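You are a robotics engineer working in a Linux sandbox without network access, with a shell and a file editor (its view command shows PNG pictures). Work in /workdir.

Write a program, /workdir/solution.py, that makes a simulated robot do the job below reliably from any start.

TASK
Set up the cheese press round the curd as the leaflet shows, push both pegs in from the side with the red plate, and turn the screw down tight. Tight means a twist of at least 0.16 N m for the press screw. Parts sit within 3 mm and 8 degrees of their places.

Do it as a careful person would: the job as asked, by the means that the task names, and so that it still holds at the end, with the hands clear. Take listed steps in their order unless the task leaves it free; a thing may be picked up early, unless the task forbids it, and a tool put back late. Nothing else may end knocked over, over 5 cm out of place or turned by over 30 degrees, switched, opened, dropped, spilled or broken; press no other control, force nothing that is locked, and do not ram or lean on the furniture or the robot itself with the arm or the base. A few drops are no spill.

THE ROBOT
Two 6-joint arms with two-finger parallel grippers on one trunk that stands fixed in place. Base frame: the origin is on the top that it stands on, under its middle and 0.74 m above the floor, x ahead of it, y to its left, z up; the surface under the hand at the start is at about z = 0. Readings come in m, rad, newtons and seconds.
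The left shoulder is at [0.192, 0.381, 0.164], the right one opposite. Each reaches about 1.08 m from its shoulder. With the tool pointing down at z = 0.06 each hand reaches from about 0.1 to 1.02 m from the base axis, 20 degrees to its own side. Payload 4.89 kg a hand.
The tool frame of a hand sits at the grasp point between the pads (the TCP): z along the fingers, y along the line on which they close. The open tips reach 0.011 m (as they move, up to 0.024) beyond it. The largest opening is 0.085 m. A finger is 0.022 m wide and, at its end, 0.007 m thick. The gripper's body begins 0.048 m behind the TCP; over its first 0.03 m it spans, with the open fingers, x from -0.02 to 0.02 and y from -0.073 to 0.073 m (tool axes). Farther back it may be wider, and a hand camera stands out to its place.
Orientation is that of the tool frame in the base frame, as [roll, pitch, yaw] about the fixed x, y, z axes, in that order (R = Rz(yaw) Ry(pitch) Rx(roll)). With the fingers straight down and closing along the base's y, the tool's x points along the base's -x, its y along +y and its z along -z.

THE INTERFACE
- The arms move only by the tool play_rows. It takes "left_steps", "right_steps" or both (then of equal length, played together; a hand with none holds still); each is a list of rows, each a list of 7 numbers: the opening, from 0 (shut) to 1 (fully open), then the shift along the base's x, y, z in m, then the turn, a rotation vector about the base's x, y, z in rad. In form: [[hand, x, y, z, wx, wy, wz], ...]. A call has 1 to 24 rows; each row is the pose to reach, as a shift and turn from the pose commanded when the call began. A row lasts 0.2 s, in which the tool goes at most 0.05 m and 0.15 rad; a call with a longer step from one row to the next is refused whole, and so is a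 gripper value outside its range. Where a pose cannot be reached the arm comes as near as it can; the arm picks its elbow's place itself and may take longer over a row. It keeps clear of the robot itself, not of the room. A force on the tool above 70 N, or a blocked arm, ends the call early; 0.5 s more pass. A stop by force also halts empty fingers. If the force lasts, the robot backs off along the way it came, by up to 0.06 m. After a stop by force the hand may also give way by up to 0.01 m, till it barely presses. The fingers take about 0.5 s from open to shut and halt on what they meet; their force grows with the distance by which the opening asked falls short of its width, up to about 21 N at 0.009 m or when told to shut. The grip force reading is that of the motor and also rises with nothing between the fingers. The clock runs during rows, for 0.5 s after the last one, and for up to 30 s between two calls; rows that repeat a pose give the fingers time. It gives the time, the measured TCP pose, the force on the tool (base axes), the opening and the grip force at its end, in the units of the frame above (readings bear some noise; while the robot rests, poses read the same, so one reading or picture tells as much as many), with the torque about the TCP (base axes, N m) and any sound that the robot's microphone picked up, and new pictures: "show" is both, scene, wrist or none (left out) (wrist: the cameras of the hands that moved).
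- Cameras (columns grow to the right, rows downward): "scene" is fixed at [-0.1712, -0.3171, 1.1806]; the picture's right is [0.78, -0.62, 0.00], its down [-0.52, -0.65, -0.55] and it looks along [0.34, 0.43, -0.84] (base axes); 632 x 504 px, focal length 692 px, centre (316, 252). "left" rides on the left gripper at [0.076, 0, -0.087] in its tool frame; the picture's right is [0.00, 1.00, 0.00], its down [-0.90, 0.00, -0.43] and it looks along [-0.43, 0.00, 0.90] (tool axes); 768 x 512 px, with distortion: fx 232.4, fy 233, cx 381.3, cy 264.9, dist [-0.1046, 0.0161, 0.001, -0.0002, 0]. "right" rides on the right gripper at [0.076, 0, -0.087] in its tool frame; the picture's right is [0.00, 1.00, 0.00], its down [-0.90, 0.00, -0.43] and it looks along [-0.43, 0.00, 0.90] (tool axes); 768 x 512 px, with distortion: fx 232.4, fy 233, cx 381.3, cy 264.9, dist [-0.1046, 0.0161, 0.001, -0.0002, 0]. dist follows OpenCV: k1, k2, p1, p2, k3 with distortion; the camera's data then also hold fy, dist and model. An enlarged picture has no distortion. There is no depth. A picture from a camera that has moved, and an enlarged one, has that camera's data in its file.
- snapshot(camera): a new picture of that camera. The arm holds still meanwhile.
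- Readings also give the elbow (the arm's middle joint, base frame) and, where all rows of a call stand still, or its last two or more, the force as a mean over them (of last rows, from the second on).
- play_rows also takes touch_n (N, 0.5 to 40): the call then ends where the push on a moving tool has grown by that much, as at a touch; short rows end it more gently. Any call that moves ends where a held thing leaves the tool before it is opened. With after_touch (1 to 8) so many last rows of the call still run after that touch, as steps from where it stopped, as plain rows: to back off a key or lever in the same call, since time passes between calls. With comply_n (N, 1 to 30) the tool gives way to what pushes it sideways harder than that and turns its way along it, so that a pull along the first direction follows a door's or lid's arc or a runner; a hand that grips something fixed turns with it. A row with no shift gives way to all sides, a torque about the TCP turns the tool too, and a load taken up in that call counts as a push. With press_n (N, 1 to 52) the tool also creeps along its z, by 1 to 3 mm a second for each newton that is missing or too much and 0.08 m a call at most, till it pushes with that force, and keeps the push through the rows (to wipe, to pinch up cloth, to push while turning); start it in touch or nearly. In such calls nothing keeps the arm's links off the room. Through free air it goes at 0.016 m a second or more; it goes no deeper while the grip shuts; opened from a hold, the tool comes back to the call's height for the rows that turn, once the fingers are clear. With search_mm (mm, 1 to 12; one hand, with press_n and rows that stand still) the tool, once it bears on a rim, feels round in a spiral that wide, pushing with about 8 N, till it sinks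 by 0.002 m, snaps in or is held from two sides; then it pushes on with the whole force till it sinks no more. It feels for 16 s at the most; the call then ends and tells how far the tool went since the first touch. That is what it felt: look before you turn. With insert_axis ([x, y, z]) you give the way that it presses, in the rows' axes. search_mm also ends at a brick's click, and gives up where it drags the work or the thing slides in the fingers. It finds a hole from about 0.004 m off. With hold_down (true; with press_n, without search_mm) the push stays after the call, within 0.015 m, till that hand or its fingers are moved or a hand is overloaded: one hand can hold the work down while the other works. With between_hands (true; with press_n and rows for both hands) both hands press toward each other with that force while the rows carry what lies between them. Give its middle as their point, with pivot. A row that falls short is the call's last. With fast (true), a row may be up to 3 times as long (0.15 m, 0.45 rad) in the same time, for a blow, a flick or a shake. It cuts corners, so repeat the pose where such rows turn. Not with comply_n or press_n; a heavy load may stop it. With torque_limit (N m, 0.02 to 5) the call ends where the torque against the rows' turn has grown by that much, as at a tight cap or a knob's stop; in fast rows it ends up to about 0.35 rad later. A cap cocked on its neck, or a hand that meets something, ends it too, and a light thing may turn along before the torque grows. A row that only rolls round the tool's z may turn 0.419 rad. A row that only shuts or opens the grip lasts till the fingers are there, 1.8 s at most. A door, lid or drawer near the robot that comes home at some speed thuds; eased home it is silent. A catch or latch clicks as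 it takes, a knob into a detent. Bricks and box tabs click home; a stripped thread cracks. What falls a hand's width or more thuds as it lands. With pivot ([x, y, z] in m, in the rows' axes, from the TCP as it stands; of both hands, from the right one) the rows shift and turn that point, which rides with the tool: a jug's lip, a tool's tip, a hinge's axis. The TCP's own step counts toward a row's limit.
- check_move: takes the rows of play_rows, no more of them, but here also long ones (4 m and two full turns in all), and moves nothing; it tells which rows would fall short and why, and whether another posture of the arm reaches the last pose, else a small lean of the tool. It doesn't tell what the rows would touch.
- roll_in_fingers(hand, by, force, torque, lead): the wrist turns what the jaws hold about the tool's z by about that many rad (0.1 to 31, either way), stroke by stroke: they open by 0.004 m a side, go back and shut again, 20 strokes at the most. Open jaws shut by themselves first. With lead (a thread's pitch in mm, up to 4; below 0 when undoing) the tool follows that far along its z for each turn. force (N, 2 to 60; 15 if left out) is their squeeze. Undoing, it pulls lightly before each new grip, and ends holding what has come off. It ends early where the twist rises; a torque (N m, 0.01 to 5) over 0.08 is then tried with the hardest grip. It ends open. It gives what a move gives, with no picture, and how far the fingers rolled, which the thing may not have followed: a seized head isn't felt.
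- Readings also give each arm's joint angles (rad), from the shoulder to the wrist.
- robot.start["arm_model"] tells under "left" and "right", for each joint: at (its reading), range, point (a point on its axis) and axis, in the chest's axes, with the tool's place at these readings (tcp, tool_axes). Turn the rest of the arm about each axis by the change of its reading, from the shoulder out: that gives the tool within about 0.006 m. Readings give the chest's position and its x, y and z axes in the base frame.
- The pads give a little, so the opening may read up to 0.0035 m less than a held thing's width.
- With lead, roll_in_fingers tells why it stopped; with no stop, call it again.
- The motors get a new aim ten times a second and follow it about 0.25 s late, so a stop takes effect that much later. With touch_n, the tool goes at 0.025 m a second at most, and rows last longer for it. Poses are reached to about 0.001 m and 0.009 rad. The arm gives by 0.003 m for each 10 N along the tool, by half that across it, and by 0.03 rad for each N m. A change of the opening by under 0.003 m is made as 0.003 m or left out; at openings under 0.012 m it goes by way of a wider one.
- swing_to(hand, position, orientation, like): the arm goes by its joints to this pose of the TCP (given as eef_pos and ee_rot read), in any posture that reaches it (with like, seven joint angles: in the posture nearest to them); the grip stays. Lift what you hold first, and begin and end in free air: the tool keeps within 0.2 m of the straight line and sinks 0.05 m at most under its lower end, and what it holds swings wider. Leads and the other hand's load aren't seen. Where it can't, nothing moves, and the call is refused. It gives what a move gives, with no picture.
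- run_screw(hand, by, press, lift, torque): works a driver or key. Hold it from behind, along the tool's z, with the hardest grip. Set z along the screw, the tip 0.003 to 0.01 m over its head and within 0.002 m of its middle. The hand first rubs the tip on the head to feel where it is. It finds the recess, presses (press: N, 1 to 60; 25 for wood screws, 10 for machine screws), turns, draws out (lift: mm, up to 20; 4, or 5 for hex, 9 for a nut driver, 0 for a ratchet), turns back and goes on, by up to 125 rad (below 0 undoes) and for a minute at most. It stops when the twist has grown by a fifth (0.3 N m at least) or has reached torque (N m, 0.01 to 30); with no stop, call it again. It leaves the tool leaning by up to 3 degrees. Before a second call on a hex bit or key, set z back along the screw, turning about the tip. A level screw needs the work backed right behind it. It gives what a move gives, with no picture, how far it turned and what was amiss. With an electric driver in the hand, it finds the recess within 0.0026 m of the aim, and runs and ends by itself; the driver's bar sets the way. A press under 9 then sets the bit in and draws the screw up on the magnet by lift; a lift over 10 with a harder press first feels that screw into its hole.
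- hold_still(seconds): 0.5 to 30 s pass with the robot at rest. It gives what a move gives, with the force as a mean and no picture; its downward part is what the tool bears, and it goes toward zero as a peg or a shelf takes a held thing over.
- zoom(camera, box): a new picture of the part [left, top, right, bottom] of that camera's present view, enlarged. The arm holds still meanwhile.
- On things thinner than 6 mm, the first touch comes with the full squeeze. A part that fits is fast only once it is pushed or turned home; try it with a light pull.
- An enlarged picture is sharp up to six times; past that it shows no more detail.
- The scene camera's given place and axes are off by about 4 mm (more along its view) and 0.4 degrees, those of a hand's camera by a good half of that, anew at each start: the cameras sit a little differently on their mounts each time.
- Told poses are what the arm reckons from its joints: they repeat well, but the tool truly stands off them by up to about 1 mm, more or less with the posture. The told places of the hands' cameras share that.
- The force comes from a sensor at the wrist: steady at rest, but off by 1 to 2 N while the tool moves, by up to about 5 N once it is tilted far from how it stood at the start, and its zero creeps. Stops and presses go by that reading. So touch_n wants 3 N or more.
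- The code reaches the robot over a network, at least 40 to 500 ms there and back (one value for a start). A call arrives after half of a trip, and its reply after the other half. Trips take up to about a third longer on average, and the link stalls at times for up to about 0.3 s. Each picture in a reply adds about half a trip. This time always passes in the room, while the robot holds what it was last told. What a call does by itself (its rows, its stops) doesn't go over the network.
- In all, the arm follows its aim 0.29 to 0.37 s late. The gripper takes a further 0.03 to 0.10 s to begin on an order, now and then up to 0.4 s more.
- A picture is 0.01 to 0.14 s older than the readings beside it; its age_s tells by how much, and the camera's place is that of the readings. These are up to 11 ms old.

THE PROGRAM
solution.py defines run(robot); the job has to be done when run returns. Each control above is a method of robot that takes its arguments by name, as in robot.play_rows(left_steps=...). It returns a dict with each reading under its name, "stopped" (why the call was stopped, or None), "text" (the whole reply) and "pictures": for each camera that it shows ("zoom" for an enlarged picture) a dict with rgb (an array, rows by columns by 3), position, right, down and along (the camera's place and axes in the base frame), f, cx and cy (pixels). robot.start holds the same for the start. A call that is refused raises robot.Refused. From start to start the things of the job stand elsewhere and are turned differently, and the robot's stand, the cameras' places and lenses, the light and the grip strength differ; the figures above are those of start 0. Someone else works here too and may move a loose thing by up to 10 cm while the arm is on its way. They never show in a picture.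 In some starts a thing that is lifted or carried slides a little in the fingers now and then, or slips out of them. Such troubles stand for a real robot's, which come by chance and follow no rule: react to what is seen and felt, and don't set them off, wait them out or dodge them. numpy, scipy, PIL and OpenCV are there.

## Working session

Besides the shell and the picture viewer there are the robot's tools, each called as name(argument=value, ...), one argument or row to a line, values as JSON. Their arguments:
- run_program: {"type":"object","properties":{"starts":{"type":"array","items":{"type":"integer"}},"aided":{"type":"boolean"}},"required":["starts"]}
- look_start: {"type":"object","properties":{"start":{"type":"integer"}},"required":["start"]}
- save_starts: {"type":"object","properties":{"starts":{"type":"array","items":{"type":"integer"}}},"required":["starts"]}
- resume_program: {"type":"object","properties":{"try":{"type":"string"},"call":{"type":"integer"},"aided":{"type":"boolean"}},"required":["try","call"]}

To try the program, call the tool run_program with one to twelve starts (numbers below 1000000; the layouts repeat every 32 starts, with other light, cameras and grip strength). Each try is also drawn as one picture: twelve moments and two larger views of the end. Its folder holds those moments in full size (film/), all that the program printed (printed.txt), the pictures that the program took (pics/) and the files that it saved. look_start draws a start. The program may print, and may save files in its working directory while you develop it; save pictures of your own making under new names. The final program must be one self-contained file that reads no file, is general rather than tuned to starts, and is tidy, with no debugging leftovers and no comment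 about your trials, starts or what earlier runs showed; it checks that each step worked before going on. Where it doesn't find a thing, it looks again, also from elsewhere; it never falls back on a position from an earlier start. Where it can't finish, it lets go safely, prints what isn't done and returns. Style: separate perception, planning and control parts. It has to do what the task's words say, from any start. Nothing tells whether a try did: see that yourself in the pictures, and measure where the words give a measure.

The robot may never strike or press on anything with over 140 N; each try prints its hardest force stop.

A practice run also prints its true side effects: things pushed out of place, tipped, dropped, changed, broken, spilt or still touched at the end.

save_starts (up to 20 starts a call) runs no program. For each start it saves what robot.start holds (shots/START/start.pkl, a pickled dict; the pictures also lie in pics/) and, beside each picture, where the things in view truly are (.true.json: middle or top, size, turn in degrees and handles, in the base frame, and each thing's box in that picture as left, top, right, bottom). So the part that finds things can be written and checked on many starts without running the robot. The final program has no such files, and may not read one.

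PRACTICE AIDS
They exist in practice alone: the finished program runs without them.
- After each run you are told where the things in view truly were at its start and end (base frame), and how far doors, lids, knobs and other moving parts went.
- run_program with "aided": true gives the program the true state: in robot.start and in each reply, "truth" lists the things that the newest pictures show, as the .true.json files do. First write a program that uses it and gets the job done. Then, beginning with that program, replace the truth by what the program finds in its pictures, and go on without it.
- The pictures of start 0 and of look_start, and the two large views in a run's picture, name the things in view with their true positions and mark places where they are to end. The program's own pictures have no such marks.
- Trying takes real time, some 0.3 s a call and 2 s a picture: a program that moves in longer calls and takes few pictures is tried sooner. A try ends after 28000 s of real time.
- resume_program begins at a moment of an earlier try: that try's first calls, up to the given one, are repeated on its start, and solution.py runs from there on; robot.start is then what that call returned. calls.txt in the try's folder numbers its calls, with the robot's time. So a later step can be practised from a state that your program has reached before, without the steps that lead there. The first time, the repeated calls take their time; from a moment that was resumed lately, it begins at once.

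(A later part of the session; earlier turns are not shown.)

View /workdir/viz/a.png

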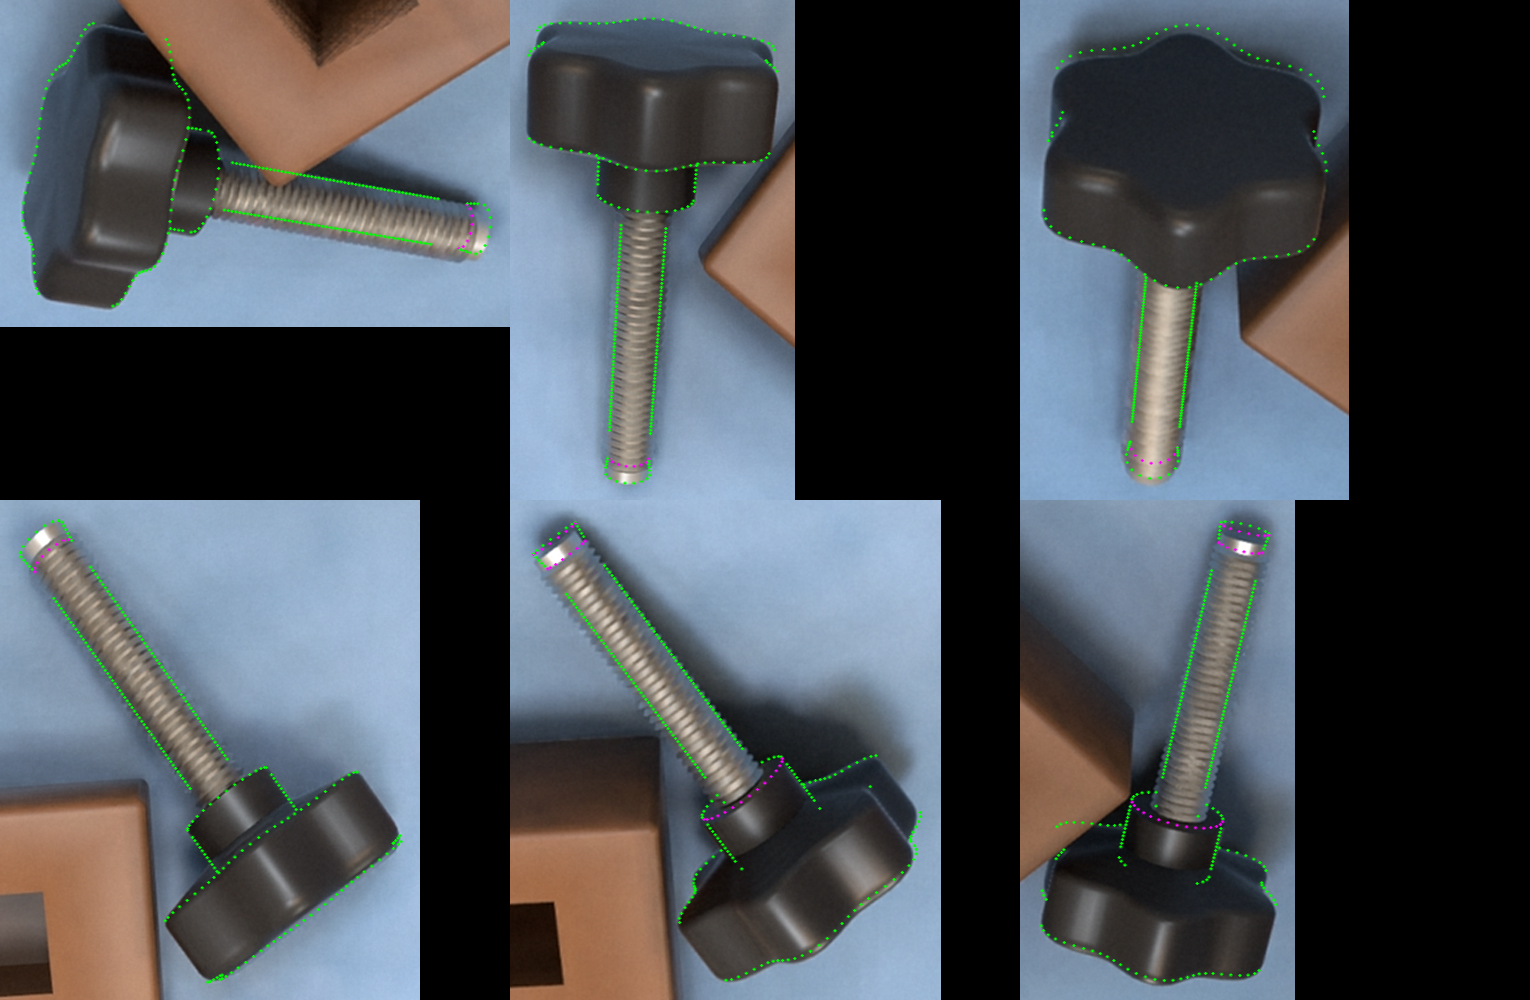

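```bash
cd /workdir && ls && ls src dev runs && wc -l src/* dev/*.py
```

```text
dev
pics
runs
shots
solution.py
src
start0
viz
dev:
__pycache__
build.py
cam18.pkl
cams2.pkl
devkit.py
dims.py
draw.py
exp1.py
exp2.py
exp3.py
exp4.py
exphead.py
expkit.py
kin_test.py
load.py
m15.py
m7.py
measure.py
mont.py
offline.py
qlib.py
rz.py
t.py
truth.py

runs:
002_start0
003_start13
004_start2
005_start2
006_start13
007_start18
008_start14
009_start14
010_start14
011_start14
012_start14
013_start14
014_start14
015_start14

src:
00_head.py
10_geometry.py
20_solids.py
22_robot_shapes.py
24_parts.py
30_camera.py
40_scene.py
50_kinematics.py
52_routes.py
54_grasps.py
60_arm.py
    11 src/00_head.py
    81 src/10_geometry.py
   290 src/20_solids.py
   100 src/22_robot_shapes.py
    47 src/24_parts.py
   172 src/30_camera.py
    62 src/40_scene.py
    85 src/50_kinematics.py
   114 src/52_routes.py
   157 src/54_grasps.py
   135 src/60_arm.py
     7 dev/build.py
    66 dev/devkit.py
    32 dev/dims.py
    16 dev/draw.py
    47 dev/exp1.py
    54 dev/exp2.py
    28 dev/exp3.py
    20 dev/exp4.py
    31 dev/exphead.py
   100 dev/expkit.py
    14 dev/kin_test.py
     5 dev/load.py
     7 dev/m15.py
    15 dev/m7.py
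    52 dev/measure.py
    12 dev/mont.py
    10 dev/offline.py
    45 dev/qlib.py
    30 dev/rz.py
    15 dev/t.py
    15 dev/truth.py
  1875 total
```

```bash
cd /workdir && cat src/00_head.py src/10_geometry.py src/20_solids.py src/22_robot_shapes.py src/24_parts.py
```

```text
"""Assemble the cheese press round the curd, peg the beam and turn the screw down tight."""

import itertools
from collections import namedtuple
from functools import cached_property, lru_cache

import cv2
import numpy as np
from scipy import ndimage
from scipy.spatial import cKDTree
from scipy.spatial.transform import Rotation
# ======================================================================================
# Geometry: poses are 4 x 4 matrices, lengths are metres
# ======================================================================================

MM = 0.001
X, Y, Z = np.eye(3)


def unit(v):
    v = np.asarray(v, float)
    return v / np.maximum(np.linalg.norm(v, axis=-1, keepdims=True), 1e-12)


def pose(rotation=None, position=(0.0, 0.0, 0.0)):
    T = np.eye(4)
    if rotation is not None:
        T[:3, :3] = rotation
    T[:3, 3] = position
    return T


def shift(*v):
    return pose(position=v[0] if len(v) == 1 else v)


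def turn(axis, angle=1.0):
    return pose(cv2.Rodrigues(np.asarray(axis, float) * angle)[0])


def turn_about(point, rotvec):
    return shift(point) @ turn(rotvec) @ shift(-np.asarray(point))


def frame(origin, z, x):
    """The pose with this origin and z axis whose x axis lies as near to x as it can."""
    z = unit(z)
    y = np.cross(z, x)
    y = unit(y if np.linalg.norm(y) > 1e-6 else np.cross(z, np.roll(z, 1) + 0.1 * X))
    return pose(np.column_stack([np.cross(y, z), y, z]), origin)


def inverse(T):
    return pose(T[:3, :3].T, -T[:3, :3].T @ T[:3, 3])


def apply(T, points):
    return np.asarray(points) @ T[:3, :3].T + T[:3, 3]


def rotvec_between(A, B):
    """The turn, in base axes, that takes the orientation of A to that of B."""
    return Rotation.from_matrix(B[:3, :3] @ A[:3, :3].T).as_rotvec()


def angle_between(a, b):
    return float(np.arctan2(np.linalg.norm(np.cross(a, b)), np.dot(a, b)))


def swing(a, b):
    """The shortest turn that takes direction a to direction b, as a rotation vector."""
    return unit(np.cross(a, b)) * angle_between(a, b)


def distance(A, B):
    return float(np.linalg.norm(A[:3, 3] - B[:3, 3]))


def blend(A, B, t):
    T = turn(rotvec_between(A, B), t) @ A
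    T[:3, 3] = A[:3, 3] + t * (B[:3, 3] - A[:3, 3])
    return T


def line(A, B, step=0.01, angle_step=0.05):
    """Poses along the straight way from A (left out) to B."""
    n = max(1, int(np.ceil(max(distance(A, B) / step, np.linalg.norm(rotvec_between(A, B)) / angle_step))))
    return [blend(A, B, k / n) for k in range(1, n + 1)]


def wrap(angle):
    return (angle + np.pi) % (2 * np.pi) - np.pi
# ======================================================================================
# Solids: the shapes that parts and grippers are modelled from
# ======================================================================================

Ridges = namedtuple("Ridges", "point tangent normal1 normal2 radius")
Outline = namedtuple("Outline", "point tangent normal weight")


def join(items):
    return type(items[0])(*[np.concatenate(field) for field in zip(*items)])


def spread(length, spacing, least=2):
    """Fractions spread evenly over a length."""
    n = max(least, int(round(length / spacing)))
    return (np.arange(n) + 0.5) / n


def straight_ridge(a, b, normal1, normal2, radius, spacing):
    a, b = np.asarray(a, float), np.asarray(b, float)
    t = 0.06 + 0.88 * spread(np.linalg.norm(b - a), spacing, 4)[:, None]
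    same = np.ones_like(t)
    return Ridges(a + t * (b - a), same * unit(b - a), same * normal1, same * normal2, same[:, 0] * radius)


class Solid:
    """A shape in its own frame, which stands at `place` in the frame of its body."""

    def __init__(self, colour, place, low, high):
        self.colour = colour
        self.place = np.eye(4) if place is None else place
        self.unplace = inverse(self.place)
        self.low, self.high = np.asarray(low, float), np.asarray(high, float)

    def depth(self, points):
        """Signed distance from the surface, negative inside."""
        return self.local_depth(apply(self.unplace, points))

    def placed(self, ridges):
        R = self.place[:3, :3].T
        return Ridges(apply(self.place, ridges.point), ridges.tangent @ R, ridges.normal1 @ R,
                      ridges.normal2 @ R, ridges.radius)

    def corners(self):
        return apply(self.place, list(itertools.product(*zip(self.low, self.high))))

    def limbs(self, eye, spacing):
        """Where a curved surface turns away from the eye."""
        return []


class Block(Solid):
    """A box with rounded edges, or with a bevel (inset, height) round its top."""

    def __init__(self, low, high, colour=None, radius=0.0, bevel=None, place=None):
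        super().__init__(colour, place, low, high)
        self.middle, self.half = (self.low + self.high) / 2, (self.high - self.low) / 2
        self.radius, self.bevel = radius, bevel

    def local_depth(self, points):
        q = np.abs(points - self.middle) - self.half + self.radius
        outside = np.maximum(q, 0)
        d = (np.sqrt(np.einsum("...i,...i", outside, outside)) - self.radius
             + np.minimum(np.maximum(np.maximum(q[..., 0], q[..., 1]), q[..., 2]), 0))
        if self.bevel:
            nz, nr = unit(self.bevel)
            side = np.maximum(q[..., 0], q[..., 1]) - self.radius
            d = np.maximum(d, nr * side + nz * (points[..., 2] - self.high[2] + self.bevel[1]))
        return d

    def ridges(self, spacing):
        found = []
        axes = np.eye(3)
        for i, s, t in itertools.product(range(3), (-1, 1), (-1, 1)):
            j, k = (i + 1) % 3, (i + 2) % 3
            n1, n2 = s * axes[j], t * axes[k]
            centre = self.middle + (n1 + n2) * (self.half - self.radius)
            reach = axes[i] * (self.half - self.radius)
            if self.bevel and (n1 + n2)[2] > 0:
                side = n1 + n2 - Z
                slope = unit(side * self.bevel[1] + Z * self.bevel[0])
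                foot, brim = centre - Z * self.bevel[1], centre - side * self.bevel[0]
                short = reach - axes[i] * self.bevel[0]
                found += [straight_ridge(foot - reach, foot + reach, side, slope, 0, spacing),
                          straight_ridge(brim - short, brim + short, slope, Z, 0, spacing)]
            else:
                found.append(straight_ridge(centre - reach, centre + reach, n1, n2, self.radius, spacing))
        return self.placed(join(found))

    def skin(self, spacing):
        points, normals = [], []
        for i, s in itertools.product(range(3), (-1, 1)):
            ticks = [self.low[a] + 2 * self.half[a] * spread(2 * self.half[a], spacing) for a in range(3)]
            ticks[i] = [self.middle[i] + s * self.half[i]]
            points.append(np.array(list(itertools.product(*ticks))))
            normals.append(np.tile(s * np.eye(3)[i], (len(points[-1]), 1)))
        return apply(self.place, np.vstack(points)), np.vstack(normals) @ self.place[:3, :3].T


class Lathe(Solid):
    """A solid of revolution about z. Its profile is a counter-clockwise loop of (r, z[, rounding])."""

    def __init__(self, profile, colour=None, place=None):
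        self.start = np.array([v[:2] for v in profile], float)
        self.rounding = np.array([v[2] if len(v) > 2 else 0.0 for v in profile])
        self.step = np.roll(self.start, -1, 0) - self.start
        self.normal = unit(self.step[:, ::-1] * [1, -1])
        self.faces = np.flatnonzero(2 * self.start[:, 0] + self.step[:, 0] > 0)
        r = self.start[:, 0].max()
        super().__init__(colour, place, (-r, -r, self.start[:, 1].min()), (r, r, self.start[:, 1].max()))

    def rounded(self, i):
        """The centre of the rounding at a vertex, and the normals of the faces that meet there."""
        n1, n2 = self.normal[i - 1], self.normal[i]
        return self.start[i] - self.rounding[i] * (n1 + n2) / (1 + n1 @ n2), n1, n2

    @cached_property
    def section(self):
        """The profile with its roundings cut off, as rows of (r, z, step in r, step in z)."""
        points = []
        for i, radius in enumerate(self.rounding):
            centre, n1, n2 = self.rounded(i)
            points += [centre + radius * unit(n) for n in (n1, n1 + n2, n2)] if radius else [centre]
        rows = np.hstack([points, np.roll(points, -1, 0) - points])
        return rows[2 * rows[:, 0] + rows[:, 2] > 0]

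    def local_depth(self, points):
        r, z = np.hypot(points[..., 0], points[..., 1]), points[..., 2]
        nearest = np.full(r.shape, np.inf)
        inside = np.zeros(r.shape, bool)
        for r0, z0, dr, dz in self.section:
            pr, pz = r - r0, z - z0
            t = np.clip((pr * dr + pz * dz) / (dr * dr + dz * dz), 0, 1)
            nearest = np.minimum(nearest, (pr - t * dr) ** 2 + (pz - t * dz) ** 2)
            if dz:
                inside ^= ((pz < 0) != (pz < dz)) & (pr < pz * dr / dz)
        return np.where(inside, -1, 1) * np.sqrt(nearest)

    @staticmethod
    def revolve(rz, angles):
        rz = np.broadcast_to(rz, (len(angles), 2))
        return np.column_stack([rz[:, 0] * np.cos(angles), rz[:, 0] * np.sin(angles), rz[:, 1]])

    def ridges(self, spacing):
        found = []
        for i in np.flatnonzero(self.start[:, 0] > 0):
            centre, n1, n2 = self.rounded(i)
            a = 2 * np.pi * spread(2 * np.pi * self.start[i, 0], spacing, 16)
            found.append(Ridges(self.revolve(centre, a), self.revolve((1, 0), a + np.pi / 2), self.revolve(n1, a),
                                self.revolve(n2, a), np.full(len(a), self.rounding[i])))
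        return self.placed(join(found))

    def limbs(self, eye, spacing):
        eye = apply(self.unplace, eye)
        R = self.place[:3, :3].T
        found = []
        for i in self.faces:
            (r, z), (nr, nz), length = self.start[i], self.normal[i], np.linalg.norm(self.step[i])
            cosine = (nr * r - nz * (eye[2] - z)) / (nr * np.hypot(eye[0], eye[1]) + 1e-12)
            if nr > 0.3 and abs(cosine) < 0.95 and length > 3 * MM:
                rz = self.start[i] + (0.1 + 0.8 * spread(length, spacing / 2)[:, None]) * self.step[i]
                for sign in (-1, 1):
                    a = np.full(len(rz), np.arctan2(eye[1], eye[0]) + sign * np.arccos(cosine))
                    found.append(Outline(apply(self.place, self.revolve(rz, a)),
                                         self.revolve(unit(self.step[i]), a) @ R,
                                         self.revolve(self.normal[i], a) @ R, np.ones(len(a))))
        return found

    def skin(self, spacing):
        points, normals = [], []
        for i in self.faces:
            for k, t in enumerate(spread(np.linalg.norm(self.step[i]), spacing, 1)):
                rz = self.start[i] + t * self.step[i]
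                a = 2 * np.pi * spread(2 * np.pi * rz[0], spacing, 6) + k + i
                points.append(self.revolve(rz, a))
                normals.append(self.revolve(self.normal[i], a))
        return apply(self.place, np.vstack(points)), np.vstack(normals) @ self.place[:3, :3].T


class Star(Lathe):
    """A disc with rounded edges whose rim waves in and out by `wave`; it is solid out to the lobes' tips."""

    def __init__(self, radius, low, high, rounding, lobes, wave, colour):
        super().__init__([(0, low), (radius, low, rounding), (radius, high, rounding), (0, high)], colour)
        self.lobes, self.wave = lobes, wave

    def inset(self, points):
        """How far the rim lies inside the circle of the tips, in the direction of points."""
        return self.wave * (1 - np.cos(self.lobes * np.arctan2(points[..., 1], points[..., 0])))

    def local_depth(self, points):
        return super().local_depth(points + self.inset(points)[..., None] * unit(points * [1, 1, 0]))

    def ridges(self, spacing):
        r = super().ridges(spacing)
        out = unit(r.point * [1, 1, 0])
        rim = r.point + (r.radius - self.inset(r.point))[:, None] * out
        slope = -self.wave * self.lobes * np.sin(self.lobes * np.arctan2(out[:, 1], out[:, 0]))
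        tangent = unit(r.tangent * np.hypot(rim[:, :1], rim[:, 1:2]) + slope[:, None] * out)
        side = np.cross(tangent, Z)
        normals = [np.where(np.abs(n[:, 2:]) > 0.5, n, side) for n in (r.normal1, r.normal2)]
        return Ridges(rim - r.radius[:, None] * side, tangent, *normals, r.radius)

    def limbs(self, eye, spacing):
        return []


def cylinder(radius, low, high, colour=None, rounding=0.0, place=None):
    return Lathe([(0, low), (radius, low, rounding), (radius, high, rounding), (0, high)], colour, place)


class Body:
    """Solids joined together, less the holes cut from them."""

    def __init__(self, solids, holes=(), spacing=3 * MM):
        self.solids, self.holes, self.spacing = list(solids), list(holes), spacing
        corners = np.vstack([s.corners() for s in self.solids])
        self.low, self.high = corners.min(0), corners.max(0)
        self.middle = (self.low + self.high) / 2
        self.radius = np.linalg.norm(self.high - self.middle)

    def depth(self, points, within=np.inf):
        """Signed distance of points; beyond `within` it is only a lower bound."""
        points = np.asarray(points)
        gap = np.maximum(np.abs(points - self.middle) - (self.high - self.middle), 0)
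        d = np.sqrt(np.einsum("...i,...i", gap, gap))
        near = d <= within
        if near.any():
            p = points[near]
            exact = np.min([s.depth(p) for s in self.solids], axis=0)
            for hole in self.holes:
                exact = np.maximum(exact, -hole.depth(p))
            d[near] = exact
        return d

    @cached_property
    def ridges(self):
        found = [s.ridges(self.spacing) for s in self.solids]
        for hole in self.holes:
            rim = hole.ridges(self.spacing / 2)
            mouth = np.abs(np.min([s.depth(rim.point) for s in self.solids], axis=0)) < 0.2 * MM
            rim = Ridges(*[field[mouth] for field in rim])
            opens1 = (np.min([s.depth(rim.point + MM * rim.normal1) for s in self.solids], axis=0) > 0.5 * MM)[:, None]
            found.append(rim._replace(normal1=np.where(opens1, rim.normal1, -rim.normal1),
                                      normal2=np.where(opens1, -rim.normal2, rim.normal2)))
        return join(found)

    def outline(self, eye):
        """The edges that may show to an eye at this place, hidden or not."""
        r = self.ridges
        sight = unit(eye - r.point)
        facing1, facing2 = np.sum(r.normal1 * sight, 1) > 0, np.sum(r.normal2 * sight, 1) > 0
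        crest = unit(r.normal1 + r.normal2)
        across = unit(np.cross(r.tangent, sight))
        across *= np.sign(np.sum(across * crest, 1))[:, None]
        contour = facing1 != facing2
        normal = np.where(contour[:, None], across, crest)
        weight = np.where(contour, 1.0, np.where(r.radius > 0, 0.05, 0.6))
        keep = facing1 | facing2
        found = Outline((r.point + r.radius[:, None] * normal)[keep], r.tangent[keep], normal[keep], weight[keep])
        return join([found] + [limb for s in self.solids for limb in s.limbs(eye, self.spacing)])

    def skin(self, spacing):
        """Points on the outside, with their normals and colours."""
        points, normals, colours = [], [], []
        for s in self.solids:
            p, n = s.skin(spacing)
            outside = (self.depth(p + 0.6 * MM * n) > 0.3 * MM) & (self.depth(p) < 1.2 * MM)
            points.append(p[outside])
            normals.append(n[outside])
            colours += [s.colour] * int(outside.sum())
        return np.vstack(points), np.vstack(normals), np.array(colours)


def hidden(points, eye, things):
    """Which points are screened from the eye by one of the (body, pose) things."""
    reach = np.linalg.norm(eye - points, axis=1)
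    sight = (eye - points) / reach[:, None]
    steps = np.concatenate([0.5 * MM * 1.15 ** np.arange(28), np.arange(0.025, 0.2, 0.004), np.arange(0.2, 0.7, 0.012)])
    slack = np.minimum(0.015 * steps, MM) - 0.1 * MM
    screened = np.zeros(len(points), bool)
    for body, T in things:
        to_middle = apply(T, body.middle) - points
        along = np.clip(np.sum(to_middle * sight, 1), 0, reach)
        rays = np.flatnonzero(~screened & (np.linalg.norm(to_middle - along[:, None] * sight, axis=1) < body.radius))
        ray, step = np.nonzero((np.abs(steps - along[rays, None]) < body.radius) & (steps < reach[rays, None] - 0.015))
        ray = rays[ray]
        samples = apply(inverse(T), points[ray] + steps[step, None] * sight[ray])
        screened[ray[body.depth(samples, MM) < slack[step]]] = True
    return screened
# ======================================================================================
# The robot's own shape
# ======================================================================================

FULL_GAP = 0.0853
CAMERA_MOUNT = frame((0.0756, 0, -0.087), (-0.4307, 0, 0.9025), Y)
TOOL_DOWN = frame((0, 0, 0), -Z, -X)


def finger_reach(gap):
    """How far the finger tips stand beyond the tool's origin at an opening."""
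    return 0.011 - 0.044 + np.sqrt(0.0575 ** 2 - (0.037 - (FULL_GAP - gap) / 2) ** 2)


def bar(a, b, width, thickness):
    """A link of the gripper, between two points (y, z) of the tool frame."""
    a, b = np.array([0, *a]), np.array([0, *b])
    half = np.array([width, thickness, thickness]) / 2
    return Block(-half, half + np.linalg.norm(b - a) * Z, radius=0.45 * thickness, place=frame(a, b - a, X))


def finger_pads(gap):
    y, tip = gap / 2, finger_reach(gap)
    return [Block((-0.011, y, tip - 0.038), (0.011, y + 0.0073, tip), place=turn(Z, a)) for a in (0, np.pi)]


@lru_cache(None)
def gripper_body(gap_mm):
    """The gripper in the tool frame, for an opening in whole millimetres."""
    gap = gap_mm * MM
    y, tip, shut = gap / 2, finger_reach(gap), 1 - gap / FULL_GAP
    solids = finger_pads(gap)
    elbow = (0.063 - 0.012 * shut ** 1.5, -0.088 + 0.024 * shut)
    for a in (0, np.pi):
        solids.append(Block((-0.008, y + 0.007, tip - 0.045), (0.008, y + 0.0138, tip - 0.0065), place=turn(Z, a)))
    for s in (-1, 1):
        inner, outer = (s * (y + 0.0075), tip - 0.043), (s * (y + 0.026), tip - 0.051)
        solids += [bar(inner, (s * 0.013, -0.078), 0.036, 0.012), bar(inner, outer, 0.026, 0.012),
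                   bar(outer, (s * elbow[0], elbow[1]), 0.027, 0.013)]
    solids += [Block((-0.017, -0.022, -0.075), (0.017, 0.022, -0.049)),
               Block((-0.02, -0.05, -0.095), (0.02, 0.05, -0.066), radius=0.012)]
    return Body(solids)


def spheres_in(block):
    """Spheres (x, y, z, radius) that fill a block."""
    radius = block.half.min()
    ticks = [np.linspace(lo + radius, hi - radius, int(np.ceil((hi - lo - 2 * radius) / (1.9 * radius) - 0.01)) + 1)
             for lo, hi in zip(block.low, block.high)]
    centres = apply(block.place, list(itertools.product(*ticks)))
    return np.column_stack([centres, np.full(len(centres), radius)])


@lru_cache(None)
def hand_spheres(gap_mm):
    """Rows of (x, y, z, radius, margin) that stand for the gripper and its camera."""
    solids = gripper_body(gap_mm).solids
    corners = np.vstack([pad.corners() for pad in solids[:2]])
    groups = [(np.column_stack([corners, np.zeros(len(corners))]), MM),
              (np.vstack([spheres_in(s) for s in solids[:4]]), 1.2 * MM),
              (np.vstack([spheres_in(s) for s in solids[4:]]), 3 * MM),
              (np.array([[0, 0, -0.105, 0.04], [0, 0, -0.135, 0.043], [-0.042, 0, -0.105, 0.022],
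                         [0.05, 0, -0.11, 0.02], [0.082, -0.01, -0.099, 0.024], [0.082, 0.01, -0.099, 0.024]]), 8 * MM)]
    return np.vstack([np.column_stack([rows, np.full(len(rows), margin)]) for rows, margin in groups])


def arm_capsules(kinematics, q):
    """The arm's links as (start, end, radius), from the shoulder to the wrist, for rows of joint angles."""
    c = kinematics.chain(q)
    side, link, elbow, wrist, knuckle = (c[k] for k in ("side", "link", "elbow", "wrist", "knuckle"))
    base, tool_z = kinematics.base + 0 * side, c["tool"][:, :3, 2]
    offset = kinematics.shoulder_offset * side
    return [(base + 0.05 * side, base + 0.158 * side, 0.062), (base + offset, elbow + offset, 0.052),
            (elbow + 0.02 * side, elbow + 0.155 * side, 0.06), (elbow, wrist, 0.042),
            (wrist - 0.015 * side, wrist + 0.11 * side, 0.042), (knuckle - 0.11 * link, knuckle, 0.042),
            (knuckle - 0.02 * tool_z, knuckle + 0.085 * tool_z, 0.042)]


def stand_capsules(bases):
    """What of the robot never moves: the arms' columns and the camera pole between them."""
    found = [((0, 0, 0), (0, 0, 0.03), 0.05), ((-0.08, 0, 0.075), (0.025, 0, 0.075), 0.035),
             ((-0.01, 0, 0.08), (-0.2, 0, 0.9), 0.025)]
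    for base in bases:
        found += [(base * [1, 1, 0], base * [1, 1, 0.1], 0.078), (base * [1, 1, 0.3], base + 0.012 * Z, 0.062)]
    return [Capsule(*c) for c in found]


class Capsule:
    """A round-ended rod in the base frame; it screens and collides like a body."""

    def __init__(self, start, end, thickness):
        self.start, self.span = np.ravel(start).astype(float), np.ravel(end) - np.ravel(start)
        self.thickness = thickness
        self.middle = self.start + self.span / 2
        self.radius = np.linalg.norm(self.span) / 2 + thickness

    def depth(self, points, within=None):
        p = points - self.start
        p = p - np.clip(p @ self.span / (self.span @ self.span), 0, 1)[..., None] * self.span
        return np.sqrt(np.einsum("...i,...i", p, p)) - self.thickness
# ======================================================================================
# The kit: each part's shape in millimetres, with z up as it stands in the finished press
# ======================================================================================


def profile(colour, *vertices, place=None):
    return Lathe([tuple(MM * v for v in vertex) for vertex in vertices], colour, place)


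def plank(half_x, half_y, low, high, colour="wood", x=0.0, y=0.0, radius=0.0, bevel=None):
    return Block(MM * np.array([x - half_x, y - half_y, low]), MM * np.array([x + half_x, y + half_y, high]),
                 colour, MM * radius, bevel and tuple(MM * v for v in bevel))


BASE_TOP, POST_SPAN = 0.036, 0.088
POST_FOOT, POST_SHOULDER, POST_HOLE, POST_LENGTH = 0.024, 0.143, 0.171, 0.191
BEAM_SIDE, NUT_TOP = 0.018, 0.0285
PEG_SHAFT, PEG_LENGTH = 0.045, 0.061
SCREW_THREAD, SCREW_LENGTH = 0.062, 0.088
Z_TO_Y = turn(X, -np.pi / 2)

BODIES = {
    "base": Body([plank(118, 68, 0, 36, radius=3), plank(40, 0.4, 6, 30, "red", y=-68),
                  profile("wood", (52, 36), (56.8, 36), (56, 40.8), (53.4, 40.8), (52, 38))],
                 [plank(9, 10.1, 11, 36, x=x) for x in (-88, 88)]),
    "dish": Body([profile("steel", (0, 0), (50, 0), (58, 24), (55.8, 24), (48.6, 3.8), (42, 3.8), (41.2, 7.9),
                          (39.8, 7.9), (38.8, 3.8), (0, 3.8))]),
    "drainer": Body([profile("blue", (0, 0), (38, 0), (38, 18), (35.3, 18), (34.1, 16), (34.1, 5), (0, 5))]),
    "curd": Body([profile("cream", (0, 0), (28, 0, 3.9), (28, 36, 3.9), (0, 36))]),
    "hoop": Body([profile("white", (29.8, 0), (33.4, 0), (33.4, 51.8, 0.8), (29.8, 51.8))]),
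    "follower": Body([profile("blue", (0, 0), (29.4, 0), (29.4, 10), (11, 10), (11, 30.5), (9.6, 33), (0, 33))]),
    "block": Body([profile("brown", (0, 11.7), (11.5, 11.7), (12, 0), (20, 0), (19.7, 24, 2.5), (0, 24)),
                   profile("brass", (0, 24), (11, 24), (11, 25.6), (0, 25.6))]),
    "post": Body([plank(14, 15, 24, 143, radius=2), plank(8.7, 9.8, 0, 24), plank(9, 10, 143, 191, bevel=(1.9, 2.4))],
                 [profile(None, (0, -10), (4.1, -10), (4.1, 10), (0, 10), place=shift(POST_HOLE * Z) @ Z_TO_Y)]),
    "beam": Body([plank(112, 18, 0, 23.5, radius=2),
                  profile("brass", (6.4, 23.5), (14, 23.5), (14, 28.2), (7.8, 28.2), (6.4, 26.2))],
                 [plank(9.3, 10.3, 0, 23.5, x=x) for x in (-88, 88)]
                 + [profile(None, (0, -1), (6.3, -1), (6.3, 30), (0, 30))]),
    "peg": Body([profile("red", (0, 0), (2.1, 0), (3.8, 4.8), (3.8, 45), (7.8, 45), (7.8, 60.8, 1.2), (0, 60.8))],
                spacing=1.5 * MM),
    "screw": Body([profile("steel", (0, 0), (4.6, 0), (5.8, 2), (5.8, 62), (0, 62)),
                   profile("black", (0, 62), (9.8, 62), (9.8, 72), (0, 72)),
                   profile("black", (0, 72), (19, 72), (19, 88, 2), (0, 88))]
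                  + [profile("black", (0, 72), (9.6, 72, 2), (9.6, 88, 2), (0, 88),
                             place=turn(Z, k * np.pi / 3) @ shift(0.016 * X)) for k in range(6)], spacing=2 * MM),
}
```

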